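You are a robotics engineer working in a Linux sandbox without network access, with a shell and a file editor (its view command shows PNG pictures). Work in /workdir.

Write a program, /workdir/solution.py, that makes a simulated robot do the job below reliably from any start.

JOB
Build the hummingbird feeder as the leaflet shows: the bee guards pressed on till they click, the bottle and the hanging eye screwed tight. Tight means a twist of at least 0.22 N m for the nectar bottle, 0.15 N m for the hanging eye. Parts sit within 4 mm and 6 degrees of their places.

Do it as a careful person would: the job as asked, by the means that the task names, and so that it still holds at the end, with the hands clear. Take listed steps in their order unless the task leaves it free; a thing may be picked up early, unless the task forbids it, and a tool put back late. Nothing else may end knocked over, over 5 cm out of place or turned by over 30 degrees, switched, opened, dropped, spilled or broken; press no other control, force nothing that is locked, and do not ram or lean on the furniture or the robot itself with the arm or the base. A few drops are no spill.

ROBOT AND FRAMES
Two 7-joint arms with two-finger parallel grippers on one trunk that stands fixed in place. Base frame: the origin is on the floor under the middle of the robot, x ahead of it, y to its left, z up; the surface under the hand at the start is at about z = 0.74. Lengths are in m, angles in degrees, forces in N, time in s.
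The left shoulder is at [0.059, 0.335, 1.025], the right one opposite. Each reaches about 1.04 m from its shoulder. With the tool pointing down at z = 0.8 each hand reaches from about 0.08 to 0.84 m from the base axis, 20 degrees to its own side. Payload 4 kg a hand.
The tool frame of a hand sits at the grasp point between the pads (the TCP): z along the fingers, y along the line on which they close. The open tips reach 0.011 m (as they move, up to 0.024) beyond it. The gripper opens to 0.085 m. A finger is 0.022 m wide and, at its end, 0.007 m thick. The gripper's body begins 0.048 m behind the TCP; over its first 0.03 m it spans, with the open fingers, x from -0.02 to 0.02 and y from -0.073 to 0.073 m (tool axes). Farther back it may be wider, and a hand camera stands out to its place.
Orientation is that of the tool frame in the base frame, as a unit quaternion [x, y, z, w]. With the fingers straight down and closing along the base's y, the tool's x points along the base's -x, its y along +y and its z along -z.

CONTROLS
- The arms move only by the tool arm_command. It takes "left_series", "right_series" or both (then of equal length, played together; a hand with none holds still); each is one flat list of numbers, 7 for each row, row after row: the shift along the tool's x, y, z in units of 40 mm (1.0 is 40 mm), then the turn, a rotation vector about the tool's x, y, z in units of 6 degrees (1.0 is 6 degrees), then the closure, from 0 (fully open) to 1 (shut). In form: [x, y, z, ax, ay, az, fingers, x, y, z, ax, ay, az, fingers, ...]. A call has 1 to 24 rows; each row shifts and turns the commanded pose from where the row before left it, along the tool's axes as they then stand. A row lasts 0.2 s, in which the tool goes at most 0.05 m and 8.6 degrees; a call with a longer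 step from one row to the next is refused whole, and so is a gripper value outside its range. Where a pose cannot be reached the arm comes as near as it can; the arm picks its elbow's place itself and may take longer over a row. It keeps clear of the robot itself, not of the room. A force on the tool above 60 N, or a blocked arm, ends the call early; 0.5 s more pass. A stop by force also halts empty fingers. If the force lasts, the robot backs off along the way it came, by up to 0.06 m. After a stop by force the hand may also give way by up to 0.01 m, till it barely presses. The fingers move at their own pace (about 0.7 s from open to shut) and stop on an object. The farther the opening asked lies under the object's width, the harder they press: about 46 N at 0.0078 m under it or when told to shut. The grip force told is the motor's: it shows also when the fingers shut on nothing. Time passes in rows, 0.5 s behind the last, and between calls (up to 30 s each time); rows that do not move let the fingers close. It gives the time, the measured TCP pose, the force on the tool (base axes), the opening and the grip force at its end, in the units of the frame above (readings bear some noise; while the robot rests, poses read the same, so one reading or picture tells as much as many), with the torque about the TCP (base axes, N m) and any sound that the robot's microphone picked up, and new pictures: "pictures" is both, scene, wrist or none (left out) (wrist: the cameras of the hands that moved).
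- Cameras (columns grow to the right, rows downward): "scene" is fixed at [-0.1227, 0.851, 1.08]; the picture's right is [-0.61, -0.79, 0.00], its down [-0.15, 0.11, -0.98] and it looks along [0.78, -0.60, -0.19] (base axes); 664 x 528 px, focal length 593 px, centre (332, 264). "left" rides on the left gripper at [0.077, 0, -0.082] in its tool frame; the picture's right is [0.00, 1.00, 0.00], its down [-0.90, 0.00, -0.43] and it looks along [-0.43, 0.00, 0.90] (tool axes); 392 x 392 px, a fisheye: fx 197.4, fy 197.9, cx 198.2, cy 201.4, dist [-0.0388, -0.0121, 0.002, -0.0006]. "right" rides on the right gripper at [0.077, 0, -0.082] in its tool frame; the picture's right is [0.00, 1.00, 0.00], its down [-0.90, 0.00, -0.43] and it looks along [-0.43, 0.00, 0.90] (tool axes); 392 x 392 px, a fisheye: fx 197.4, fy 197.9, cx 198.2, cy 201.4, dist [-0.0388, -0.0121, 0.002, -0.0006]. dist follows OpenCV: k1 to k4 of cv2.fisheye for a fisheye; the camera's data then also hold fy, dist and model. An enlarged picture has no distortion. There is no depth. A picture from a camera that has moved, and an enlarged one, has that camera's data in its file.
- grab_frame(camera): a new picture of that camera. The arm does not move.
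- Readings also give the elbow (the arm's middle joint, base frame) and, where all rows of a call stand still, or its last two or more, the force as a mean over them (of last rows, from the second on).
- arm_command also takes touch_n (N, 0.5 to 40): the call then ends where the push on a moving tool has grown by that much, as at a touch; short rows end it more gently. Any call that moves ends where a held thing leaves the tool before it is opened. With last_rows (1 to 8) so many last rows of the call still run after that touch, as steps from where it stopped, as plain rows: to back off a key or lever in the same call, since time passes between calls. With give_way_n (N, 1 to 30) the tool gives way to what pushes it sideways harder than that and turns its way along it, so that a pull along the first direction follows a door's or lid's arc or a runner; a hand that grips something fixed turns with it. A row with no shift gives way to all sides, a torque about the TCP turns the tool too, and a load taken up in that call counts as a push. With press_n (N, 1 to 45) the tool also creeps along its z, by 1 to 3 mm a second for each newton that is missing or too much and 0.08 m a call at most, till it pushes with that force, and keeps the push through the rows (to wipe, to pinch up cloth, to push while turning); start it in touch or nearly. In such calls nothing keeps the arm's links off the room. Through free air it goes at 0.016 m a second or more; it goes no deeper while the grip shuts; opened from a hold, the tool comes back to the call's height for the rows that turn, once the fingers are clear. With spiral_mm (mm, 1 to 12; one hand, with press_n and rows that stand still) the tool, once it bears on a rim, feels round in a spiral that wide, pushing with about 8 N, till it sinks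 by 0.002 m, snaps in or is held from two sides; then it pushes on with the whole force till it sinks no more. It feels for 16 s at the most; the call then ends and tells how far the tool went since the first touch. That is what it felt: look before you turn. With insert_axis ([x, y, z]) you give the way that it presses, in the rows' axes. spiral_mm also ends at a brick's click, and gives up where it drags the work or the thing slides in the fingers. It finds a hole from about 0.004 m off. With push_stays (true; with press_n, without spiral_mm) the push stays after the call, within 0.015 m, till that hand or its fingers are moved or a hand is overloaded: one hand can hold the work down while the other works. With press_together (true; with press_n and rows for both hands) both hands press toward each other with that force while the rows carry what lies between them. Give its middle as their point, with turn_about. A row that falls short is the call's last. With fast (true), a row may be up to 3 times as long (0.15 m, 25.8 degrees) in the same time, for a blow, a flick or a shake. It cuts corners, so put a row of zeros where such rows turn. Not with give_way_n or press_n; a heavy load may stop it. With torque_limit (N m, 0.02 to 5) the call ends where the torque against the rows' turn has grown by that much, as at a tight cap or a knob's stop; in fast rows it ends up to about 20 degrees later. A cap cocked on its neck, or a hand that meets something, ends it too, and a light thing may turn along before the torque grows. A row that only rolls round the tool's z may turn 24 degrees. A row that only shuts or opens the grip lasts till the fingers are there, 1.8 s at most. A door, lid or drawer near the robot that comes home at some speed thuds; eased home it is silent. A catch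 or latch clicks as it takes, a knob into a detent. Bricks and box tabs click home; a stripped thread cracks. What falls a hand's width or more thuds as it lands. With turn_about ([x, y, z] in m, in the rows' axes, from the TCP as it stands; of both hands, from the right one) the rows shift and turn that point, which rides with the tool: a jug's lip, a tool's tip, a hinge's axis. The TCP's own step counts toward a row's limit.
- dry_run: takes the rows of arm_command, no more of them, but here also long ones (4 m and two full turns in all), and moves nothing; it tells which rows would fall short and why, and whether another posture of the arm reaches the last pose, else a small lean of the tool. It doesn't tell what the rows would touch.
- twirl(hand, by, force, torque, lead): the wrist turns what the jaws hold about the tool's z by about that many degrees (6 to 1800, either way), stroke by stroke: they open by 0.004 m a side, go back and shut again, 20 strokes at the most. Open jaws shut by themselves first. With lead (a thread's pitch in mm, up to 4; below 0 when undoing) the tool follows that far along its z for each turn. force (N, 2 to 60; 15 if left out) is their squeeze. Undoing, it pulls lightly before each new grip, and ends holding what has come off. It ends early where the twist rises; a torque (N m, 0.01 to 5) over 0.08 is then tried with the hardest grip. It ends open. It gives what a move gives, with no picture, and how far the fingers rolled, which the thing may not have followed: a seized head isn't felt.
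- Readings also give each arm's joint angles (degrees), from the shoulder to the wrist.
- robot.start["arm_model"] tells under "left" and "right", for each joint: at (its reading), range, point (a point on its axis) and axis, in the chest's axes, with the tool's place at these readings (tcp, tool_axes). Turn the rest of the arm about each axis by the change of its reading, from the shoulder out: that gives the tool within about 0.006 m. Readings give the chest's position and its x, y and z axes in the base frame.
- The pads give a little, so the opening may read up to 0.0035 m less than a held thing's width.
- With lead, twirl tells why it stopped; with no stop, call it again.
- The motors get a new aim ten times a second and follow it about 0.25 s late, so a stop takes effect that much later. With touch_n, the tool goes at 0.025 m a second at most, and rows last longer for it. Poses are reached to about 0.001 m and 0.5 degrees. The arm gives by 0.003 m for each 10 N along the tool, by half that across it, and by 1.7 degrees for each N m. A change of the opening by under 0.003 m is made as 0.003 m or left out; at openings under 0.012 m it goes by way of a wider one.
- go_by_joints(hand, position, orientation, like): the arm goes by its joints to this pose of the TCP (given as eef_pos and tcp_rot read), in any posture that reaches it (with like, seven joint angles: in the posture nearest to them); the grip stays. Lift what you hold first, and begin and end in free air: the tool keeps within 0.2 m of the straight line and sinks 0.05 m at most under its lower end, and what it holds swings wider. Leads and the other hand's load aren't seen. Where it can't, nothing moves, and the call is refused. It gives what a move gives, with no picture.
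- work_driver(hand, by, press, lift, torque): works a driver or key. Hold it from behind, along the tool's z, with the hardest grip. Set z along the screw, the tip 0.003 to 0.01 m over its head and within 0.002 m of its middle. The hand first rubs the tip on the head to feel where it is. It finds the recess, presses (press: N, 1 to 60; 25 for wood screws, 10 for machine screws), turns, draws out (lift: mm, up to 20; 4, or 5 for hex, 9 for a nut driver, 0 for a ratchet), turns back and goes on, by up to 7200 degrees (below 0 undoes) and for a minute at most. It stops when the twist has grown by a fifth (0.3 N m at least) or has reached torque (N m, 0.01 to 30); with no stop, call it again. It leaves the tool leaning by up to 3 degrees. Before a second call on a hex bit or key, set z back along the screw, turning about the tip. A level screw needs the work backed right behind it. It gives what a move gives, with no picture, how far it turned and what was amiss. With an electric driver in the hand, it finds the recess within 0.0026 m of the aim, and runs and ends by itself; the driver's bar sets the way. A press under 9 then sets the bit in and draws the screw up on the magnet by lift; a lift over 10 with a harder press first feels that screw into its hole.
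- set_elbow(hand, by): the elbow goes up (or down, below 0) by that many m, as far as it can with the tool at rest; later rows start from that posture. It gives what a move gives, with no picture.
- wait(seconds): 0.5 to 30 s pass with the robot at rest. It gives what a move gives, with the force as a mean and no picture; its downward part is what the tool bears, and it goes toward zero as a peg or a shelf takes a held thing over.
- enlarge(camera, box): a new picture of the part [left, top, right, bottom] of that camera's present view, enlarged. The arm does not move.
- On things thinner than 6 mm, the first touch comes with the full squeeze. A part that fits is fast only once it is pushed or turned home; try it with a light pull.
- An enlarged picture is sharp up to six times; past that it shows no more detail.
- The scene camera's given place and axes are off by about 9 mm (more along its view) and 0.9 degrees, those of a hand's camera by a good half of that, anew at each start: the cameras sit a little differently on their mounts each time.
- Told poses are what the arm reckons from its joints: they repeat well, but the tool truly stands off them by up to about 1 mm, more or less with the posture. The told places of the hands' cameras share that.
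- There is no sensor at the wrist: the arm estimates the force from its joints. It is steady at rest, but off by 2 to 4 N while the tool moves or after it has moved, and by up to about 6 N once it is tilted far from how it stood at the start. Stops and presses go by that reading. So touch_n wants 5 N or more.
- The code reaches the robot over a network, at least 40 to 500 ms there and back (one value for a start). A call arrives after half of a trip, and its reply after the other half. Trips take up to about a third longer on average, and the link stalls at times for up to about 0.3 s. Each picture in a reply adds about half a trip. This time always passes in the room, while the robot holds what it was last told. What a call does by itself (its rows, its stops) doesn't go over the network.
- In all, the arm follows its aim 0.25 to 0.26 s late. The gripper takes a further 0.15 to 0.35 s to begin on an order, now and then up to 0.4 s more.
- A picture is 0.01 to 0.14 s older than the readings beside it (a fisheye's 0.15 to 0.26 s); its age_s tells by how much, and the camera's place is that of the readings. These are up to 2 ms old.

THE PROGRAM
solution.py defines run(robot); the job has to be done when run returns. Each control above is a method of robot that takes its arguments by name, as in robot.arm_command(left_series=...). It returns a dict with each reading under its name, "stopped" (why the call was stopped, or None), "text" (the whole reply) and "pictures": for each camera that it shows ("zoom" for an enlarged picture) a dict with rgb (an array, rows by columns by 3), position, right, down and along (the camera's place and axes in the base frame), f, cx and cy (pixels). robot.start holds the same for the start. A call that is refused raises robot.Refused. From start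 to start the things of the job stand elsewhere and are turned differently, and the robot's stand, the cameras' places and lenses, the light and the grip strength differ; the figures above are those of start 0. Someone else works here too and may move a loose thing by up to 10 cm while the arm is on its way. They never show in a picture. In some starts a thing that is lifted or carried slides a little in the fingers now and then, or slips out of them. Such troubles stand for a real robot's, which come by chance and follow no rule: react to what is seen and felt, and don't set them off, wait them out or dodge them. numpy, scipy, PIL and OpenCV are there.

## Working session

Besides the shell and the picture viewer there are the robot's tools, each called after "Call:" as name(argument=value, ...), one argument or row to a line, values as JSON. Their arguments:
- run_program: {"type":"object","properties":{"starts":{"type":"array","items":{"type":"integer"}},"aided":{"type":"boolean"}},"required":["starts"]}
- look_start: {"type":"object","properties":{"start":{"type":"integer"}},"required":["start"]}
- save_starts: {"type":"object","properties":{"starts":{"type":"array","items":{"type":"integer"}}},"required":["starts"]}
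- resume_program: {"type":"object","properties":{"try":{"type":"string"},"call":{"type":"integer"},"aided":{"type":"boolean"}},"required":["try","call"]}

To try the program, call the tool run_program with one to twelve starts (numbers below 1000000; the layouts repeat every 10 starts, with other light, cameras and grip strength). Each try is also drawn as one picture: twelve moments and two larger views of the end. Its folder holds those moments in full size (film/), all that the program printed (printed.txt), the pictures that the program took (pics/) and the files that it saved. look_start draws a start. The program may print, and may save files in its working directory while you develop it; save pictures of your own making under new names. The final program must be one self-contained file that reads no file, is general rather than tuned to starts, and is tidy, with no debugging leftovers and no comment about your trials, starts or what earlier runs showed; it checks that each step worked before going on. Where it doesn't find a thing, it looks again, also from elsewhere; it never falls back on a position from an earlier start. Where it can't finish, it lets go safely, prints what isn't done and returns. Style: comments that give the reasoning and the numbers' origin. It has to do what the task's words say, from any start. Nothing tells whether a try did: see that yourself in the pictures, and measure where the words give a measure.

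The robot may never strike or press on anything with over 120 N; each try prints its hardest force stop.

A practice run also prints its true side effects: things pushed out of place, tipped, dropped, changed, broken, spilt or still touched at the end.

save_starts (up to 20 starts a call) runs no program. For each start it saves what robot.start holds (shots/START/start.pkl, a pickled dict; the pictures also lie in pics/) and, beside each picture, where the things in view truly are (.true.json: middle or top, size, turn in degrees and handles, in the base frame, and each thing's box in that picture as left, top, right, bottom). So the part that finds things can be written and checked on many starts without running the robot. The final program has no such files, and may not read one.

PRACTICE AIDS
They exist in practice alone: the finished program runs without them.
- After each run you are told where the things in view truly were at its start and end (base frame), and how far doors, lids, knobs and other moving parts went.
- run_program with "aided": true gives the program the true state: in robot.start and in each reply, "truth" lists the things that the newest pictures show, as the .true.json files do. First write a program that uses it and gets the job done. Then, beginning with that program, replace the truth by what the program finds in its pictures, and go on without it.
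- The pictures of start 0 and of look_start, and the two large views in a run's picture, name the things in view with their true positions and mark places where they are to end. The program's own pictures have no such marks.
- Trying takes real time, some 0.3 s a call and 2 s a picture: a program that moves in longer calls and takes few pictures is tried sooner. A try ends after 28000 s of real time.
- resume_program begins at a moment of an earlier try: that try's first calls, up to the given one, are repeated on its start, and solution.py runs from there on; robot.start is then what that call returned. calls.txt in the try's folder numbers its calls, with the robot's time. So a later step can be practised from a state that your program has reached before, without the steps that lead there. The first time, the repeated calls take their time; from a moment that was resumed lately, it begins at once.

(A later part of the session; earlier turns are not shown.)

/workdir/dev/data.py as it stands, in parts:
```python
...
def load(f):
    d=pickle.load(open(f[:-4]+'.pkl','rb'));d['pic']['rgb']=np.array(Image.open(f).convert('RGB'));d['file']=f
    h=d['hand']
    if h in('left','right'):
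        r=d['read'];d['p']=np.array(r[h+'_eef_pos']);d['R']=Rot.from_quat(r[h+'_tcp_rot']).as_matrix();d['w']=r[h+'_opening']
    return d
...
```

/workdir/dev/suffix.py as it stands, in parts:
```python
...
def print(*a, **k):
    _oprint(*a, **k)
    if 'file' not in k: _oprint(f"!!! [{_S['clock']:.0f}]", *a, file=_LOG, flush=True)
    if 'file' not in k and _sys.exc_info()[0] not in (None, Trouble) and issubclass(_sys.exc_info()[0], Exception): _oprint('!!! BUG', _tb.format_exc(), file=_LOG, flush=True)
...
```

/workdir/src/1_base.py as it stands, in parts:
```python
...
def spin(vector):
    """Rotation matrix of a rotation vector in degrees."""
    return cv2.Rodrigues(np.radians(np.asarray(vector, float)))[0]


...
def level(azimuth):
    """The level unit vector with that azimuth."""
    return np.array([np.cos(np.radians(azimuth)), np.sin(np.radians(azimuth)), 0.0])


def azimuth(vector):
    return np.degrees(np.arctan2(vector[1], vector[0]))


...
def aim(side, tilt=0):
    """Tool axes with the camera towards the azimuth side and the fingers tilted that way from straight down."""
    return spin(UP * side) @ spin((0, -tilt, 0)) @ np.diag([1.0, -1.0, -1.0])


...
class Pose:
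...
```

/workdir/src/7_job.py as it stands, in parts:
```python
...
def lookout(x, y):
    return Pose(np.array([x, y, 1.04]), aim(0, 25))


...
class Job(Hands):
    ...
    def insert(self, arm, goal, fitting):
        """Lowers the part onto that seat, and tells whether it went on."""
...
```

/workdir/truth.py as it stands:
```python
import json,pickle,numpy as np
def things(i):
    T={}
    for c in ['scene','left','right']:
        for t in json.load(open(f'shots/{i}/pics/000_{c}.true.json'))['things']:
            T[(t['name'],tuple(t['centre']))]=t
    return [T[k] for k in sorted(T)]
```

```bash
cd /workdir; ls runs | tail -40; head -c 6000 runs/028_start136/log.txt; df -h /workdir | tail -1
```

```text
023_start96
023_start97
023_start98
023_start99
024_start104
024_start105
024_start106
024_start107
024_start108
024_start109
024_start110
024_start111
024_start112
024_start113
024_start114
024_start115
025_start120
025_start121
025_start122
025_start123
025_start124
025_start125
025_start126
025_start127
025_start128
025_start129
026_start120
027_start125
028_start130
028_start131
028_start132
028_start133
028_start134
028_start135
028_start136
028_start137
028_start138
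028_start139
028_start140
028_start145
#1 [7] begin>survey>jump l n=0 p=500.4,419.8,1040.3 yaw=0 tilt=25.1 F=0.9,-0.9,0.4 T=0.08,0.14,0.04 w=85.1 gf=0 q=-26,5,-10,108,-9,43,21  
#2 [17] begin>survey>jump r n=0 p=499.9,-200.4,1040.3 yaw=0 tilt=25.1 F=-0.3,-0.7,1.1 T=0.21,0.09,0.18 w=85.1 gf=0 q=11,7,-13,106,16,45,-33  
#15 begin>survey>calibrate>look enlarge cpu=1.7
#17 [28] begin>survey>calibrate>go>glide r n=15 p=602.2,-355.3,908.0 yaw=-88 tilt=-0.0 F=1.0,-0.3,0.8 T=-0.03,0.26,0.16 w=85.1 gf=0 q=2,38,8,78,-6,64,-81  
#20 [31] begin>survey>calibrate>go>glide r n=7 p=549.9,-304.8,799.9 yaw=-88 tilt=0.0 F=-0.3,-1.0,2.4 T=0.21,-0.05,0.21 w=85.1 gf=0 q=8,41,7,96,-7,43,-85  
#23 [38] begin>survey>calibrate>go>glide r n=24 p=552.3,-329.1,810.2 yaw=78 tilt=0.0 F=-0.5,0.0,-0.3 T=0.08,0.06,0.00 w=85.1 gf=0 q=-22,46,-36,95,34,50,50  
#24 [39] begin>survey>calibrate>go>glide r n=4 p=551.3,-330.9,800.4 yaw=92 tilt=0.1 F=-1.5,-0.8,0.3 T=0.30,-0.26,0.12 w=85.1 gf=0 q=-24,48,-39,95,38,50,61  
#27 [42] begin>survey>calibrate>go>glide r n=6 p=480.6,-280.9,907.8 yaw=92 tilt=-0.2 F=-2.5,-0.7,0.0 T=0.13,-0.34,-0.02 w=85.1 gf=0 q=-25,33,-47,102,28,58,59  
   fit@15 calibrate FLOWER s=0.95 n=114 c=550.5,-318.6,745.1 lean=0 yaw=16.5 moved=-0.2,-0.7,-1.9
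   fit@18 calibrate FLOWER s=0.86 n=168 c=545.0,-307.4,746.0 lean=0 yaw=16.4 moved=-5.7,10.5,-1.0
   fit@21 calibrate FLOWER s=0.90 n=157 c=544.7,-306.6,746.9 lean=0 yaw=16.6 moved=-6.0,11.3,-0.1
   fit@25 calibrate FLOWER s=0.93 n=160 c=560.2,-315.6,746.1 lean=0 yaw=16.4 moved=9.5,2.2,-0.9
   fit@28 calibrate FLOWER s=0.92 n=159 c=560.5,-315.1,745.5 lean=0 yaw=16.5 moved=9.8,2.8,-1.5
   fit@15 calibrate FLOWER s=0.95 n=113 c=550.5,-318.7,745.0 lean=0 yaw=16.4 moved=0.0,-0.0,-0.2
   fit@18 calibrate FLOWER s=0.88 n=164 c=545.0,-307.3,745.9 lean=0 yaw=16.4 moved=-0.0,0.0,-0.1
   fit@21 calibrate FLOWER s=0.89 n=157 c=544.7,-306.5,746.9 lean=0 yaw=16.8 moved=0.0,0.0,-0.0
   fit@25 calibrate FLOWER s=0.92 n=159 c=560.2,-315.7,746.1 lean=0 yaw=16.4 moved=0.0,-0.0,-0.0
   fit@28 calibrate FLOWER s=0.92 n=160 c=560.5,-315.1,745.6 lean=0 yaw=16.5 moved=-0.0,0.0,0.1
   fit@15 calibrate FLOWER s=0.92 n=117 c=552.4,-311.0,747.0 lean=0 yaw=17.5 moved=-0.0,-0.1,0.0
   fit@18 calibrate FLOWER s=0.86 n=164 c=552.5,-310.9,747.0 lean=0 yaw=17.6 moved=0.1,-0.0,0.0
   fit@21 calibrate FLOWER s=0.90 n=155 c=552.3,-310.9,747.0 lean=0 yaw=17.6 moved=-0.1,0.0,0.0
   fit@25 calibrate FLOWER s=0.91 n=165 c=552.3,-310.8,747.0 lean=0 yaw=17.5 moved=-0.1,0.0,0.0
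   fit@28 calibrate FLOWER s=0.93 n=164 c=552.5,-310.9,747.0 lean=0 yaw=17.4 moved=0.1,0.0,0.0
   fit@15 calibrate FLOWER s=0.93 n=117 c=552.4,-310.9,747.0 lean=0 yaw=17.5 moved=-0.0,-0.1,0.0
   fit@18 calibrate FLOWER s=0.86 n=166 c=552.5,-310.9,747.0 lean=0 yaw=17.6 moved=0.1,-0.0,0.0
   fit@21 calibrate FLOWER s=0.90 n=155 c=552.3,-310.8,747.0 lean=0 yaw=17.6 moved=-0.1,0.0,0.0
   fit@25 calibrate FLOWER s=0.92 n=163 c=552.3,-310.9,747.0 lean=0 yaw=17.5 moved=-0.1,0.0,0.0
   fit@28 calibrate FLOWER s=0.93 n=163 c=552.5,-310.9,747.0 lean=0 yaw=17.5 moved=0.1,-0.0,0.0
   fit@15 calibrate FLOWER s=0.93 n=117 c=552.4,-310.9,747.0 lean=0 yaw=17.5 moved=-0.0,-0.1,0.0
   fit@18 calibrate FLOWER s=0.86 n=165 c=552.5,-310.9,747.0 lean=0 yaw=17.6 moved=0.1,-0.0,0.0
   fit@21 calibrate FLOWER s=0.90 n=154 c=552.3,-310.8,747.0 lean=0 yaw=17.6 moved=-0.1,0.0,0.0
   fit@25 calibrate FLOWER s=0.92 n=162 c=552.3,-310.9,747.0 lean=0 yaw=17.6 moved=-0.1,0.0,0.0
   fit@28 calibrate FLOWER s=0.93 n=162 c=552.5,-310.9,747.0 lean=0 yaw=17.5 moved=0.1,-0.0,0.0
   MOUNT right 6.27,-7.83,1.63,0.33,-0.94,-0.91 gains 0.74,0.71,0.64
#30 [47] begin>survey>travel>park>go>glide r n=17 p=400.0,-560.3,999.2 yaw=-20 tilt=0.1 F=-2.8,-1.6,-0.5 T=0.32,-0.27,0.07 w=85.1 gf=0 q=-49,18,-20,95,6,68,8  
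#32 [50] begin>survey>travel>go>glide l n=9 p=499.8,139.4,1040.2 yaw=0 tilt=25.0 F=0.0,0.9,1.9 T=-0.17,0.23,-0.20 w=85.1 gf=0 q=9,12,-27,102,25,50,-48  
#38 begin>survey>calibrate>look enlarge cpu=1.1
#40 [58] begin>survey>calibrate>go>glide l n=16 p=599.1,237.4,903.9 yaw=-96 tilt=-0.2 F=0.0,0.5,0.8 T=-0.19,0.03,-0.02 w=85.1 gf=0 q=-13,47,-44,76,33,70,63  
#43 [61] begin>survey>calibrate>go>glide l n=7 p=554.5,294.0,796.1 yaw=-96 tilt=-0.2 F=-1.1,0.1,1.7 T=-0.07,-0.08,0.03 w=85.1 gf=0 q=-19,50,-40,94,39,51,60  
#46 [68] begin>survey>calibrate>go>glide l n=24 p=551.4,270.1,810.3 yaw=76 tilt=-0.2 F=-0.8,0.3,1.5 T=-0.18,-0.04,0.02 w=85.1 gf=0 q=10,40,5,95,-5,44,-79  
#47 [69] begin>survey>calibrate>go>glide l n=3 p=552.3,268.9,796.3 yaw=84 tilt=-0.2 F=-0.7,-0.3,1.2 T=-0.05,-0.14,0.01 w=85.1 gf=0 q=11,42,7,95,-7,43,-85  
#50 [72] begin>survey>calibrate>go>glide l n=6 p=487.1,328.3,904.8 yaw=84 tilt=-0.2 F=0.1,-0.1,1.3 T=-0.05,0.06,-0.01 w=85.1 gf=0 q=5,25,7,102,-4,53,-80  
   fit@38 calibrate GASKET s=0.98 n=186 c=552.6,279.8,744.5 lean=0 yaw=-0.4 moved=-0.6,-1.4,1.5
   fit@41 calibrate GASKET s=0.90 n=284 c=545.9,277.1,741.1 lean=0 yaw=0.1 moved=-7.2,-4.1,-1.9
   fit@44 calibrate GASKET s=0.97 n=268 c=545.0,277.3,742.2 lean=0 yaw=-0.1 moved=-8.2,-3.9,-0.8
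   fit@48 calibrate GASKET s=0.97 n=266 c=549.0,284.0,742.4 lean=0 yaw=0.5 moved=-4.1,2.8,-0.6
   fit@51 calibrate GASKET s=0.97 n=269 c=549.2,284.1,742.4 lean=0 yaw=-0.8 moved=-4.0,2.9,-0.6
   fit@38 calibrate GASKET s=0.97 n=185 c=552.6,279.8,744.5 lean=0 yaw=-0.9 moved=-0.0,-0.0,0.1
   fit@41 calibrate GASKET s=0.90 n=279 c=545.9,277.1,741.1 lean=0 yaw=0.0 moved=0.0,-0.0,0.0
   fit@44 calibrate GASKET s=0.97 n=271 c=545.0,277.3,742.1 lean=0 yaw=-0.9 moved=0.0,0.0,-0.1
   fit@48 calibrate GASKET s=0.96 n=267 c=549.0,284.0,742.3 lean=0 yaw=0.9 moved=-0.0,-0.0,-0.1
   fit@51 calibrate GASKET s=0.98 n=268 c=549.2,284.1,742.3 lean=0 yaw=-0.6 moved=0.0,-0.0,-0.1
   fit@38 calibrate GASKET s=0.99 n=178 c=547.3,280.5,743.0 lean=0 yaw=0.1 moved=-0.0,-0.0,0.0
   fit@41 calibrate GASKET s=0.81 n=284 c=547.7,280.4,743.0 lean=0 yaw=0.1 moved=0.4,-0.1,0.0
   fit@44 calibrate GASKET s=0.96 n=271 c=546.9,280.6,743.0 lean=0 yaw=0.1 moved=-0.5,0.2,0.0
   fit@48 calibrate GA/dev/vda        252G  3.5G   78G   5% /
```

```bash
cd /workdir; grep -n "PARTS\|MOUNT\|!!!" runs/028_start136/log.txt | cut -c1-700; grep -n "PARTS" runs/025_start126/log.txt | cut -c1-700; ls runs/028_start136 | head -40; grep -n "plan " runs/028_start136/log.txt | cut -c1-200 | head -50
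```

```text
34:   MOUNT right 6.27,-7.83,1.63,0.33,-0.94,-0.91 gains 0.74,0.71,0.64
68:   MOUNT left -3.23,-1.99,0.23,-0.05,-0.27,-0.29 gains 0.69,0.63,0.54
69:   PARTS 18 gas(549,282) bot(530,-41/90) moa(542,56) gua(695,21) gua(659,-14) gua(556,-134) eye(743,-67/105) gua(682,26) gua(647,-10) flo(529,-209) flo(923,-181) flo(763,-165) gua(701,-222) gua(655,-229) flo(629,-381) flo(553,-311) rin(706,502)
88:!!! [101] perch ring: the bee guard is not where it was seen
92:   PARTS 17 gas(549,282) bot(530,-41/90) moa(542,56) gua(655,305) gua(659,-14) gua(556,-134) eye(754,-73/105) gua(647,-10) flo(529,-209) gua(701,-222) gua(655,-229) flo(629,-381) flo(553,-311) rin(706,502) flo(937,-195) flo(773,-173)
251:!!! [336] flower: the flower is not where it was seen
255:   PARTS 18 bot(530,-41/90) moa(540,58) gua(655,304) gua(659,-14) gua(556,-134) eye(754,-73/105) gua(647,-10) gua(700,-225) gua(655,-229) flo(862,-80/60) flo(933,-194)
362:!!! [502] bee guard: the bee guard is not where it was seen
366:   PARTS 16 bot(530,-41/90) moa(540,53) eye(754,-73/105) gua(700,-225) gua(655,-229)
566:!!! [828] hanging eye: it has slid in the fingers
575:   PARTS 16 eye(625,335)
691:!!! [1040] The feeder is built.
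59:   PARTS 21 bot(530,-28/90) gua(652,-21) gua(559,-137) flo(530,-209) eye(743,-79/105) flo(917,-196) flo(759,-175) gua(697,-228) gua(651,-233) flo(621,-379) flo(549,-308) bas(673,148) rin(706,510) moa(539,65) gua(694,33) gua(658,-2) gua(563,-122) eye(752,-60/105) flo(930,-179) flo(769,-159) flo(455,-4)
128:   PARTS 16 gas(586,237) bot(527,-40/90) moa(537,54) gua(693,22) gua(658,-14) gua(562,-135) eye(752,-72/105) flo(933,-193) flo(770,-172) flo(534,-209) gua(707,-229) gua(660,-234) flo(627,-386) flo(553,-311) rin(704,500)
283:   PARTS 16 bot(527,-40/90) moa(537,54) gua(655,-115) gua(658,-14) gua(562,-135) eye(752,-72/105) flo(933,-193) gua(707,-229) gua(660,-234) flo(652,-265)
604:   PARTS 16 eye(606,353/105)
630:   PARTS 16 eye(637,373)
calls.txt
film
film.png
fits.pkl
log.txt
pics
printed.txt
solution.py
state_0051_fit_ring.pkl
state_0073_fit_ring.pkl
state_0096_fit_gasket.pkl
state_0130_fit_flower.pkl
state_0151_fit_flower.pkl
state_0172_fit_flower.pkl
state_0193_fit_flower.pkl
state_0231_fit_flower.pkl
state_0243_fit_flower.pkl
state_0280_fit_guard.pkl
state_0303_fit_guard.pkl
state_0327_fit_guard.pkl
state_0349_fit_guard.pkl
state_0358_fit_guard.pkl
state_0391_fit_guard.pkl
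state_0414_fit_bottle.pkl
state_0498_fit_moat.pkl
state_0521_fit_eye.pkl
state_0571_fit_eye.pkl
71:   plan l bee guard at 695,21,747 style=(28, 0, 0) side=-30 cost=2.02 -> table 655,305,740
74:   plan l bee guard at 694,21,747 style=(28, 0, 0) side=-30 cost=1.62 -> table 655,305,740
82:   plan l bee guard at 682,26,747 style=(28, 0, 0) side=30 cost=1.13 -> table 595,365,740
94:   plan l perch ring at 706,502,746 style=(0, 0, 0) side=91 cost=0.94 -> seat 673,133,748
97:   plan l perch ring at 703,499,746 style=(0, 0, 0) side=91 cost=0.33 -> seat 673,133,748
117:   plan l gasket at 549,282,743 style=(0, 0, 1) side=15 cost=0.68 -> seat 673,133,770
120:   plan l gasket at 547,281,743 style=(0, 0, 1) side=15 cost=0.28 -> seat 673,133,770
150:   plan l flower at 529,-209,747 style=(28, 0, 1) side=-78 cost=0.40 -> seat 641,167,770
153:   plan l flower at 534,-210,747 style=(28, 0, 1) side=-79 cost=0.00 -> seat 641,167,770
171:   plan l flower at 553,-311,747 style=(36, 0, 1) side=-73 cost=0.80 -> seat 718,124,770
174:   plan l flower at 554,-312,747 style=(36, 0, 1) side=-74 cost=0.44 -> seat 718,124,770
192:   plan l flower at 773,-173,747 style=(36, 0, 0) side=-32 cost=1.87 -> seat 631,114,770
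195:   plan l flower at 770,-173,747 style=(36, 0, 0) side=-36 cost=1.43 -> seat 631,114,770
213:   plan r flower at 629,-381,747 style=(28, 0, 0) side=-4 cost=1.75 -> table 655,-115,740
217:   plan r flower at 626,-385,747 style=(28, 0, 0) side=-4 cost=1.35 -> table 655,-115,740
226:   plan l flower at 655,-115,747 style=(20, 0, 1) side=-36 cost=0.97 -> seat 696,173,770
230:   plan l flower at 658,-116,747 style=(20, 0, 1) side=-37 cost=0.60 -> seat 696,173,770
248:   plan r flower at 923,-186,747 style=(36, 0, 0) side=-8 cost=2.65 -> table 655,-115,740
257:   plan r flower at 933,-194,747 style=(36, 0, 1) side=18 cost=2.76 -> table 655,-115,740
261:   plan r flower at 932,-194,747 style=(36, 0, 1) side=18 cost=2.31 -> table 655,-115,740
269:   plan l flower at 655,-115,747 style=(20, 0, 0) side=-36 cost=1.44 -> seat 678,88,770
273:   plan l flower at 657,-114,747 style=(20, 0, 0) side=-37 cost=0.73 -> seat 678,88,770
291:   plan l bee guard at 655,304,747 style=(28, 0, 0) side=0 cost=0.65 -> seat 718,125,784
294:   plan l bee guard at 655,303,747 style=(28, 0, 0) side=0 cost=0.25 -> seat 718,125,784
314:   plan l bee guard at 556,-134,747 style=(28, 0, 0) side=0 cost=0.65 -> seat 696,174,784
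317:   plan l bee guard at 562,-136,747 style=(28, 0, 0) side=0 cost=0.25 -> seat 696,174,784
338:   plan l bee guard at 659,-14,747 style=(28, 0, 1) side=-15 cost=0.90 -> seat 646,168,784
341:   plan l bee guard at 658,-14,747 style=(28, 0, 1) side=-15 cost=0.50 -> seat 646,168,784
360:   plan l bee guard at 647,-10,747 style=(28, 0, 0) side=0 cost=0.65 -> seat 636,115,784
368:   plan l bee guard at 655,-229,747 style=(36, 0, 0) side=-30 cost=1.06 -> seat 638,115,784
371:   plan l bee guard at 659,-234,747 style=(36, 0, 0) side=-30 cost=0.76 -> seat 638,115,784
400:   plan l bee guard at 700,-225,747 style=(36, 0, 1) side=-45 cost=1.10 -> seat 685,87,784
403:   plan l bee guard at 706,-228,747 style=(36, 0, 1) side=-45 cost=0.77 -> seat 685,87,784
423:   plan l nectar bottle at 530,-41,769 style=(0, 0, 0) side=6 cost=2.10 -> table 655,395,740
428:   plan l nectar bottle at 528,-40,769 style=(0, 0, 0) side=7 cost=1.70 -> table 655,395,740
437:   plan l nectar bottle at 655,395,812 style=(0, 0, 0) side=-40 cost=1.01 -> seat 679,133,776
441:   plan l nectar bottle at 658,396,812 style=(0, 0, 1) side=-45 cost=0.61 -> seat 679,133,776
508:   plan l ant moat at 540,53,750 style=(28, 0, 1) side=-45 cost=0.40 -> seat 685,131,891
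512:   plan l ant moat at 538,54,750 style=(28, 0, 1) side=-45 cost=0.00 -> seat 685,131,891
530:   plan l hanging eye at 754,-73,747 style=(35, 0, 0) side=-48 cost=6.35 -> table 641,382,753
533:   plan l hanging eye at 753,-73,747 style=(35, 0, 0) side=-47 cost=5.95 -> table 641,382,753
542:   plan l hanging eye at 625,395,747 style=(57, 0, 1) side=-40 cost=0.68 -> table 625,425,740
546:   plan l hanging eye at 625,394,747 style=(57, 0, 1) side=-39 cost=0.24 -> table 625,395,740
554:   plan l hanging eye at 625,395,761 style=(0, 0, 0) side=10 cost=1.26 -> seat 686,132,911
558:   plan l hanging eye at 626,395,761 style=(0, 0, 0) side=13 cost=0.86 -> seat 686,132,911
577:   plan l hanging eye at 625,335,761 style=(0, 0, 0) side=-20 cost=1.44 -> seat 686,132,911
581:   plan l hanging eye at 625,335,761 style=(0, 0, 1) side=-19 cost=0.88 -> seat 686,132,911
```

```bash
cd /workdir; sed -n 50,70p runs/028_start136/log.txt | cut -c1-200; cat > /tmp/q.py <<'E'
import pickle,sys,numpy as np
f=open(sys.argv[1]+'/fits.pkl','rb');L=[]
try:
    while True:L.append(pickle.load(f))
except EOFError:pass
last=None
for i,r in enumerate(L):
    if 'survey' in r['chain'] and 'recognise' in r['chain'] and r['support']>0.5:
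        p=r['pose'][0]
        print(i,r['n'],r['shape'],np.round(p*1e3).astype(int),round(r['support'],2),'eye',np.round(r['eye']*1e3,1))
E
python3 /tmp/q.py runs/028_start136 | tail -50
```

```text
   fit@44 calibrate GASKET s=0.97 n=271 c=545.0,277.3,742.1 lean=0 yaw=-0.9 moved=0.0,0.0,-0.1
   fit@48 calibrate GASKET s=0.96 n=267 c=549.0,284.0,742.3 lean=0 yaw=0.9 moved=-0.0,-0.0,-0.1
   fit@51 calibrate GASKET s=0.98 n=268 c=549.2,284.1,742.3 lean=0 yaw=-0.6 moved=0.0,-0.0,-0.1
   fit@38 calibrate GASKET s=0.99 n=178 c=547.3,280.5,743.0 lean=0 yaw=0.1 moved=-0.0,-0.0,0.0
   fit@41 calibrate GASKET s=0.81 n=284 c=547.7,280.4,743.0 lean=0 yaw=0.1 moved=0.4,-0.1,0.0
   fit@44 calibrate GASKET s=0.96 n=271 c=546.9,280.6,743.0 lean=0 yaw=0.1 moved=-0.5,0.2,0.0
   fit@48 calibrate GASKET s=0.99 n=267 c=547.1,280.6,743.0 lean=0 yaw=0.1 moved=-0.2,0.1,0.0
   fit@51 calibrate GASKET s=0.97 n=268 c=547.6,280.4,743.0 lean=0 yaw=0.1 moved=0.3,-0.1,0.0
   fit@38 calibrate GASKET s=0.98 n=179 c=547.2,280.5,743.0 lean=0 yaw=0.4 moved=-0.0,0.0,0.0
   fit@41 calibrate GASKET s=0.82 n=274 c=547.8,280.4,743.0 lean=0 yaw=0.4 moved=0.6,-0.1,0.0
   fit@44 calibrate GASKET s=0.95 n=268 c=547.0,280.6,743.0 lean=0 yaw=0.4 moved=-0.3,0.1,0.0
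   fit@48 calibrate GASKET s=0.99 n=267 c=547.1,280.6,743.0 lean=0 yaw=0.4 moved=-0.2,0.0,0.0
   fit@51 calibrate GASKET s=0.97 n=275 c=547.5,280.4,743.0 lean=0 yaw=0.4 moved=0.2,-0.1,0.0
   fit@38 calibrate GASKET s=0.98 n=182 c=547.3,280.5,743.0 lean=0 yaw=0.7 moved=-0.0,0.0,0.0
   fit@41 calibrate GASKET s=0.80 n=272 c=547.8,280.4,743.0 lean=0 yaw=0.7 moved=0.6,-0.1,0.0
   fit@44 calibrate GASKET s=0.95 n=267 c=546.9,280.7,743.0 lean=0 yaw=0.7 moved=-0.3,0.1,0.0
   fit@48 calibrate GASKET s=1.00 n=264 c=547.1,280.6,743.0 lean=0 yaw=0.7 moved=-0.2,0.0,0.0
   fit@51 calibrate GASKET s=0.96 n=273 c=547.5,280.4,743.0 lean=0 yaw=0.7 moved=0.2,-0.1,0.0
   MOUNT left -3.23,-1.99,0.23,-0.05,-0.27,-0.29 gains 0.69,0.63,0.54
   PARTS 18 gas(549,282) bot(530,-41/90) moa(542,56) gua(695,21) gua(659,-14) gua(556,-134) eye(743,-67/105) gua(682,26) gua(647,-10) flo(529,-209) flo(923,-181) flo(763,-165) gua(701,-222) gua(655,-2
=== fit_ring after call 51 at 72 s
80 35 GUARD [744 -58 748] 0.57 eye [ 535.5  140.4 1147. ]
81 35 GUARD [746 -65 755] 0.62 eye [ 535.5  140.4 1147. ]
82 35 GUARD [742 -61 755] 0.54 eye [ 535.5  140.4 1147. ]
83 35 GUARD [700  19 740] 0.93 eye [ 535.5  140.4 1147. ]
84 35 GUARD [664 -16 740] 0.86 eye [ 535.5  140.4 1147. ]
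86 35 GUARD [602 -40 748] 0.51 eye [ 535.5  140.4 1147. ]
89 35 GUARD [ 567 -138  740] 0.93 eye [ 535.5  140.4 1147. ]
90 36 EYE [746 -61 753] 0.79 eye [ 535.5  140.4 1146.9]
91 36 FLOWER [ 942 -198  740] 0.91 eye [ 535.5  140.4 1146.9]
92 36 FLOWER [ 777 -176  740] 0.98 eye [ 535.5  140.4 1146.9]
120 4 RING [704 501 740] 0.9 eye [ 533.   422.1 1145.1]
121 5 RING [704 501 740] 0.98 eye [ 533.   422.1 1145.1]
124 6 BASE [675 136 740] 0.96 eye [ 533.   422.1 1145.1]
125 6 GASKET [549 282 740] 0.99 eye [ 533.   422.1 1145.1]
126 7 BASE [674 137 740] 0.82 eye [ 533.   422.1 1145.1]
127 33 BASE [673 134 740] 0.86 eye [ 532.7  142.4 1145.2]
138 34 BASE [673 134 740] 0.87 eye [ 532.6  142.5 1145.3]
147 35 BOTTLE [458 -49 769] 0.56 eye [ 532.7  142.4 1145.4]
149 35 BASE [673 134 740] 0.85 eye [ 532.7  142.4 1145.4]
150 35 MOAT [539  54 740] 0.87 eye [ 532.7  142.4 1145.4]
151 35 EYE [740 -58 753] 0.73 eye [ 532.7  142.4 1145.4]
152 35 EYE [747 -65 740] 0.74 eye [ 532.7  142.4 1145.4]
153 35 GUARD [739 -62 740] 0.6 eye [ 532.7  142.4 1145.4]
154 35 GUARD [741 -55 748] 0.58 eye [ 532.7  142.4 1145.4]
155 35 GUARD [739 -60 755] 0.53 eye [ 532.7  142.4 1145.4]
156 35 GUARD [736 -58 755] 0.57 eye [ 532.7  142.4 1145.4]
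157 35 GUARD [695  21 740] 0.91 eye [ 532.7  142.4 1145.4]
158 35 GUARD [659 -14 740] 0.86 eye [ 532.7  142.4 1145.4]
159 35 GUARD [ 564 -136  740] 0.93 eye [ 532.7  142.4 1145.4]
160 36 BASE [672 133 740] 0.75 eye [ 532.7  142.4 1145.3]
161 36 EYE [741 -58 753] 0.8 eye [ 532.7  142.4 1145.3]
162 36 FLOWER [ 937 -194  740] 0.89 eye [ 532.7  142.4 1145.3]
163 36 FLOWER [ 773 -173  740] 0.98 eye [ 532.7  142.4 1145.3]
168 10 MOAT [526  54 740] 0.96 eye [ 541.8 -191.2 1148.3]
169 10 EYE [728 -52 753] 0.77 eye [ 541.8 -191.2 1148.3]
170 10 EYE [728 -52 753] 0.78 eye [ 541.8 -191.2 1148.3]
171 10 GUARD [682  26 740] 0.93 eye [ 541.8 -191.2 1148.3]
172 10 GUARD [647 -10 740] 0.91 eye [ 541.8 -191.2 1148.3]
173 10 GUARD [ 556 -134  740] 0.89 eye [ 541.8 -191.2 1148.3]
174 10 FLOWER [ 529 -209  740] 0.98 eye [ 541.8 -191.2 1148.3]
179 11 EYE [728 -52 753] 0.85 eye [ 541.8 -191.2 1148.3]
180 11 FLOWER [ 923 -181  740] 0.9 eye [ 541.8 -191.2 1148.3]
181 11 FLOWER [ 763 -165  740] 0.94 eye [ 541.8 -191.2 1148.3]
182 12 GUARD [ 701 -222  740] 0.88 eye [ 541.8 -191.2 1148.3]
183 12 GUARD [ 655 -229  740] 0.83 eye [ 541.8 -191.2 1148.3]
184 12 FLOWER [ 629 -381  740] 0.96 eye [ 541.8 -191.2 1148.3]
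185 12 FLOWER [ 553 -311  740] 0.98 eye [ 541.8 -191.2 1148.3]
188 8 BASE [676 137 740] 0.81 eye [ 533.   422.1 1145.1]
189 8 MOAT [542  56 740] 0.85 eye [ 533.   422.1 1145.1]
190 8 RING [706 502 740] 0.98 eye [ 533.   422.1 1145.1]
```

```bash
cd /workdir; cat dev/mk.sh; sed -n 1,140p dev/mock.py | cut -c1-220
```

```text
#!/bin/bash
# mk.sh trouble starts...
cd /workdir; export OMP_NUM_THREADS=1 OPENBLAS_NUM_THREADS=1; t=$1; shift
printf '%s\n' "$@" | xargs -P 2 -I{} sh -c "timeout 280 python3 dev/mock.py $t {} > /tmp/mock_{}.txt 2>&1"
for n in "$@"; do cat /tmp/mock_$n.txt | grep -v -E "mounted (flower|perch|gasket|ant)|engaged|left takes (flower|bee|gasket|perch|ant|feeder)|right takes bee guard.*0.792|hand in (gasket|feeder base)$|takes (nectar|hanging).*tilt 0 " | uniq | cut -c1-200; done
"""Kinematic stand-in for the robot, to shake out bugs offline."""
import sys,glob,time,os,traceback
sys.path[:0]=['/workdir']
import truth
SRC=''.join(open(f).read() for f in sorted(glob.glob('/workdir/src/[1-7]_*.py')))
open(f'/tmp/sol_{os.getpid()}.py','w').write(SRC)
exec(compile(SRC,f'/tmp/sol_{os.getpid()}.py','exec'))
from scipy.spatial import ConvexHull
from PIL import Image
cv2.setNumThreads(1)
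COL={'red':(190,35,32),'yellow':(225,165,30),'green':(50,110,70),'white':(215,205,186),'black':(22,22,22),'clear':(165,122,105)}
KN={'feeder flower':FLOWER_KIND,**{k.name:k for k in KINDS}}
EQ={}
def eqs(shape):
    if id(shape) not in EQ:
        sol=shape.pieces
        if shape is RING: sol=hoop([(66.5,0),(72.7,0),(72.7,14),(66.5,14)],40)+sol[1:]
        EQ[id(shape)]=[(np.unique(ConvexHull(s).equations.round(5),axis=0),s.min(0),s.max(0)) for s in sol]
    return EQ[id(shape)]
def depth(t,P):
    Q=t.pose.inverse()(P);out=np.full(len(P),-1.)
    m=np.linalg.norm(Q-t.kind.shape.middle,axis=1)<t.kind.shape.radius+1e-3
    if not m.any(): return out
    for E,lo,hi in eqs(t.kind.shape):
        k=m&np.all((Q>lo)&(Q<hi),axis=1)
        if k.any(): out[k]=np.maximum(out[k],-(Q[k]@E[:,:3].T+E[:,3]).max(1))
    return out
class T:
    def __init__(s,kind,pose): s.kind,s.pose,s.seat,s.wound,s.click,s.excess=kind,pose,None,0,False,0
    @property
    def middle(s): return s.pose(s.kind.shape.middle)
class H: pass
class Mock:
    class Refused(Exception): pass
    def __init__(s,n,trouble=0):
        s.rng=np.random.default_rng(n);s.n=n;s.things=[];s.clock=0;s.cpu=0;s.npic=0;s.ncall=0;s.trouble=trouble;s.rowtime=0
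        for t in truth.things(n%10):
            if t['name'] not in KN: continue
            k=KN[t['name']];c=np.array(t['centre'])
            if any(o.kind is k and apart(o.middle,c)<0.004 for o in s.things): continue
            lean=k.leans[0];yaw=t['yaw']+(180 if k is BOTTLE_KIND else -90 if k is EYE_KIND else -18)
            s.things.append(T(k,k.shape.resting(c,TABLE,lean,yaw)))
        s.base=[t for t in s.things if t.kind is BASE_KIND][0];s.base.seat=Pose(np.zeros(3))
        s.h={}
        for name,y in(('left',0.186),('right',-0.188)):
            h=s.h[name]=H();h.name=name;h.cmd=h.pose=Pose(np.array([0.51,y,1.02]),aim(180));h.w=0.0852;h.f=0;h.held=None;h.F=np.zeros(3);h.T=np.zeros(3)
            h.err=np.r_[s.rng.normal(0,0.004,3),s.rng.normal(0,0.4,3)]
            h.model=Arm.__new__(Arm);h.model.side=1 if name=='left' else -1;h.model.shoulder=np.array([0.059,0.335*h.model.side,1.025]);h.j7=145.
        s.sounds=[];s.warned=set();s.start=s.reply();s.start['pictures']={n:s.render(n) for n in s.h};s.t0=time.process_time()
    def say(s,*a): print(f'   [{s.clock:.0f}] MOCK',*a)
    def enter(s): d=time.process_time()-s.t0;s.cpu+=d;s.clock+=d+0.25;s.ncall+=1
    def leave(s,r): s.t0=time.process_time();return r
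    def reply(s,stopped=None,text=''):
        r={'clock':s.clock,'stopped':stopped,'text':text+(stopped or '')+''.join('\nheard: '+x for x in s.sounds),'pictures':{}};s.sounds=[]
        for n,h in s.h.items():
            r.update({n+'_eef_pos':h.pose.p.round(4).tolist(),n+'_tcp_rot':Rotation.from_matrix(h.pose.R).as_quat().round(3).tolist(),n+'_opening':h.w,n+'_finger_force':h.f,
              n+'_wrist_force':(h.F+s.rng.normal(0,1,3)).tolist(),n+'_torque':(h.T+s.rng.normal(0,0.1,3)).tolist(),n+'_joint angles':[0]*6+[h.j7]})
        return r
    def render(s,name,bx=None):
        h=s.h[name];A=(h.pose.R@np.array([[0,1,0],[-0.9026,0,-0.4305],[-0.4305,0,0.9026]]).T).T
        pic=dict(position=h.pose([0.077,0,-0.082]),right=A[0],down=A[1],along=A[2],f=197.4,fy=197.9,cx=198.2,cy=201.4,dist=np.array([-0.0388,-0.0121,0.002,-0.0006]),model='fisheye',rgb=np.zeros((392,392,3),np.uint8))
        if bx is not None:
            if min(bx)<0 or max(bx)>392: raise s.Refused(f'box {bx}')
            l,t,r,b=bx;P=(np.array([[l,(t+b)/2],[r,(t+b)/2],[(l+r)/2,t],[(l+r)/2,b]],float)-[198.2,201.4])/[197.4,197.9]
            U=cv2.fisheye.undistortPoints(P[None],np.eye(3),pic['dist'])[0];f=392/max(U[1,0]-U[0,0],U[3,1]-U[2,1])
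            pic.update(f=f,cx=196-f*(U[0,0]+U[1,0])/2,cy=196-f*(U[2,1]+U[3,1])/2);[pic.pop(k) for k in('fy','dist','model')]
        v=View(pic,h.pose,h.w,h.err);im=np.full((392,392,3),(105,108,115),np.uint8)
        def fill(P,c):
            if ((P-v.eye)@v.axes[2]).min()<0.004 and v.lens is None: return
            cv2.fillConvexPoly(im,cv2.convexHull(np.clip(v.project(P)*16,-1e5,1e5).astype(np.int32)),[int(x) for x in c],cv2.LINE_8,4)
        for x in np.arange(0.45,1.2,0.075):
            for y in np.arange(-0.6,0.9,0.075): fill(np.array([[x+a,y+b,TABLE] for a in(0,0.076) for b in(0,0.076)]),(170,138,85))
        for y in np.arange(0.1,0.4,0.05):
            for k in range(4): fill(np.array([[0.94+0.03*(k+a),y+b,TABLE+0.065*(k+a)] for a in(0,1.02) for b in(0,0.051)]),(225,218,200))
        items=[]
        for t in s.things:
            if np.linalg.norm(v.project(t.middle)-196)>300+t.kind.shape.radius*v.scale(t.middle): continue
            for c,sol in t.kind.shape.solids.items():
                for k,q in enumerate(sol):
                    if c=='clear' and k==0 or c=='shade': continue
                    P=t.pose(q);z=P[:,2].max()
                    if t.kind is RING_KIND and t.seat is None and z>0.77 and k==0:
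                        items+=[(z,t.pose(w),COL[c]) for w in hoop([(66.5,0),(72.7,0),(72.7,14),(66.5,14)],40)];continue
                    if t.kind is GASKET_KIND and t.seat is not None: z=0.7705
                    items.append((z,P,COL[c]))
            if t.kind is BOTTLE_KIND and t.pose.lean<20: items.append((t.pose.p[2]+0.1151,t.pose(CAP.corners),COL['red']))
            if t.pose.lean<20:
                cr=t.kind.shape.creases
                for k,(x,y,z,r) in enumerate(cr):
                    f=[1.25,0.7,1.2][sum(1 for o in cr[:k] if o[:2]==(x,y))%3] if t.kind is not FLOWER_KIND else 0.6
                    items.append((t.pose.p[2]+z*MM+1e-3+1e-5*(k+1),t.pose(lathe([(r,z)],(x,y),32)),np.clip(np.array(list(COL[t.kind.colour]))*f,0,255)))
        for o in s.h.values():
            for r in hand_boxes(o.w)[:6]+([] if o is h else hand_boxes(o.w)[6:]+WRIST_BOXES): P=o.pose(box(*r));items.append((P[:,2].max(),P,(45,45,45)))
        for z,P,c in sorted(items,key=lambda e:e[0]): fill(P,c)
        pic['rgb']=np.clip(cv2.GaussianBlur(im,(0,0),0.7)+s.rng.normal(0,2,im.shape),0,255).astype(np.uint8);s.last=pic['rgb'];s.npic+=1;s.clock+=0.12
        return pic
    def grab_frame(s,camera): s.enter();return s.leave({'text':'','stopped':None,'pictures':{camera:s.render(camera)}})
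    def enlarge(s,camera,box): s.enter();return s.leave({'text':'','stopped':None,'pictures':{'zoom':s.render(camera,box)}})
    def parse(s,k):
        name='left' if 'left_series' in k else 'right';rows=np.array(k[name+'_series']).reshape(-1,7)
        if not 1<=len(rows)<=24: raise s.Refused('row count')
        return s.h[name],rows
    def ok(s,h,pose,j7):
        w,j5,j6,j=h.model.posture(pose);j=nearest(j*h.model.side,j7)
        return np.linalg.norm(w-h.model.shoulder)<0.733 and abs(j6)<117 and abs(j)<175,j
    def dry_run(s,**k):
        s.enter();h,rows=s.parse(k);p=h.cmd;j=h.j7;text=''
        for r in rows:
            p=p@Pose(r[:3]*0.04,spin(r[3:6]*6));good,j=s.ok(h,p,j)
            if not good: text='would fall short'
        return s.leave({'text':text,'stopped':None,'pictures':{}})
    def set_elbow(s,hand,by): s.enter();return s.leave(s.reply())
    def go_by_joints(s,hand,position,orientation,like):
        s.enter();h=s.h[hand];p=Pose(np.array(position),Rotation.from_quat(orientation).as_matrix());good,h.j7=s.ok(h,p,like[6])
        if not good: raise s.Refused('no posture')
        h.cmd=p;s.put(h,p);s.clock+=4;return s.leave(s.reply())
    def put(s,h,p):
        h.pose=p;t=h.held
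        if t and t.seat is None: t.pose=p@h.rel
    def setbase(s,p):
        s.base.pose=p
        for t in s.things:
            if t.seat is not None: t.pose=p@t.seat
    def spigot(s,t,pose):
        """(seat, sideways error, height of foot in mm) of the nearest seat."""
        places=[POST_CIRCLE*level(72*k) for k in range(5)] if t.kind.count==5 else [np.zeros(3)]
        q=s.base.pose.inverse()@pose;pl=min(places,key=lambda x:apart(x,q.p))
        return Pose(pl,spin(UP*q.yaw)),apart(pl,q.p)/MM,q.p[2]/MM
    TOL={'perch ring':2.5,'gasket':2.5,'flower':1.2,'bee guard':1.0,'nectar bottle':2.0,'ant moat':1.2,'hanging eye':1.2}
    def floor(s,t):
        f=t.kind.fitting
        if t.kind is GUARD_KIND: return 44.5 if t.click else 45.5
        if t.kind in THREADS: th=THREADS[t.kind];return f.seat+max(0,th.angle+10-t.wound)/360*th.pitch/MM
        return f.seat
    def blocked(s,h,p):
        """How far the pose must be raised, and by what."""
        P=p(hand_points(round(h.w/MM)));t=h.held;up=max(0,TABLE-P[:,2].min());why='table' if up else None
        skip=[t];loadP=None
        if t and t.seat is None:
            pose=p@h.rel;loadP=pose(t.kind.shape.corners[::3]);seat,off,z=s.spigot(t,pose);f=t.kind.fitting
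```

```bash
cd /workdir; export OMP_NUM_THREADS=1 OPENBLAS_NUM_THREADS=1; cat src/[1-7]_*.py > /tmp/S.py; cat > /tmp/cov.py <<'E'
import sys; sys.path.insert(0,'/tmp')
from S import *
cam=np.array([0.077,0,-0.082]); along=np.array([-0.43,0,0.9])
def viewpoint(point,side,tilt,d):
    R=aim(side,tilt); return Pose(point-R@(cam+d*along),R)
def obs(tool,mark,m,dm):
    eye=tool(cam); ray=mark-eye
    r=spin(tool.R@m[3:])@ray; e=eye+tool.R@m[:3]
    # angular+scale residual in mm at the mark
    d=mark+dm-e; u=r/np.linalg.norm(r)
    lat=d-u*(d@u)
    return np.append(lat, (np.linalg.norm(d)-np.linalg.norm(ray))*0.15)*1e3
def sig(views,mark,look,sh):
    h=azimuth(mark-sh)
    T=[look]+[viewpoint(mark+a*level(h),h+s,0,f) for s,f,a in views]
    sp=np.array([0.006]*3+[0.7]*3+[0.02,0.02])
    def F(v): return np.concatenate([obs(t,mark,v[:6],np.append(v[6:],0)) for t in T])
    J=np.stack([(F(sp*1e-3*(np.arange(8)==k))-F(np.zeros(8)))/1e-3 for k in range(8)],1)
    G=np.linalg.solve(J.T@J/0.1**2+np.eye(8),J.T/0.1**2)   # the solver trusts 0.1 mm
    C=G@G.T*0.3**2+(np.eye(8)-G@J)@(np.eye(8)-G@J).T      # the arm truly errs by 0.3 mm
    return np.round(np.sqrt(np.diag(C))[:6]*sp[:6]*[1e3,1e3,1e3,1,1,1],2)
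old=((-90,0.27,0.05),(-90,0.15,0),(90,0.15,0),(90,0.27,-0.07))
new=((-90,0.27,-0.07),(-90,0.15,0),(90,0.15,0),(90,0.27,-0.07))
for mark,look,sh in [((0.552,-0.311,0.747),lookout(0.5,-0.2),(0.059,-0.335,0)),((0.55,-0.2,0.747),lookout(0.5,-0.2),(0.059,-0.335,0)),((0.547,0.28,0.747),lookout(0.5,0.14),(0.059,0.335,0)),((0.55,0.05,0.747),lookout(0.5,0.14),(0.059,0.335,0)),((0.52,0.14,0.747),lookout(0.5,0.14),(0.059,0.335,0))]:
    print(mark,'old',sig(old,np.array(mark),look,np.array(sh)),'new',sig(new,np.array(mark),look,np.array(sh)))
E
python3 /tmp/cov.py
```

```text
(0.552, -0.311, 0.747) old [1.01 0.43 0.96 0.34 0.4  0.8 ] new [0.49 0.39 0.65 0.12 0.11 0.17]
(0.55, -0.2, 0.747) old [0.49 0.4  0.69 0.13 0.09 0.25] new [0.45 0.4  0.67 0.14 0.09 0.21]
(0.547, 0.28, 0.747) old [0.48 0.38 0.56 0.09 0.1  0.12] new [0.5  0.39 0.65 0.11 0.12 0.15]
(0.55, 0.05, 0.747) old [0.73 0.41 0.85 0.27 0.26 0.62] new [0.48 0.39 0.67 0.12 0.1  0.19]
(0.52, 0.14, 0.747) old [0.47 0.4  0.7  0.15 0.09 0.23] new [0.43 0.41 0.68 0.14 0.09 0.19]
```

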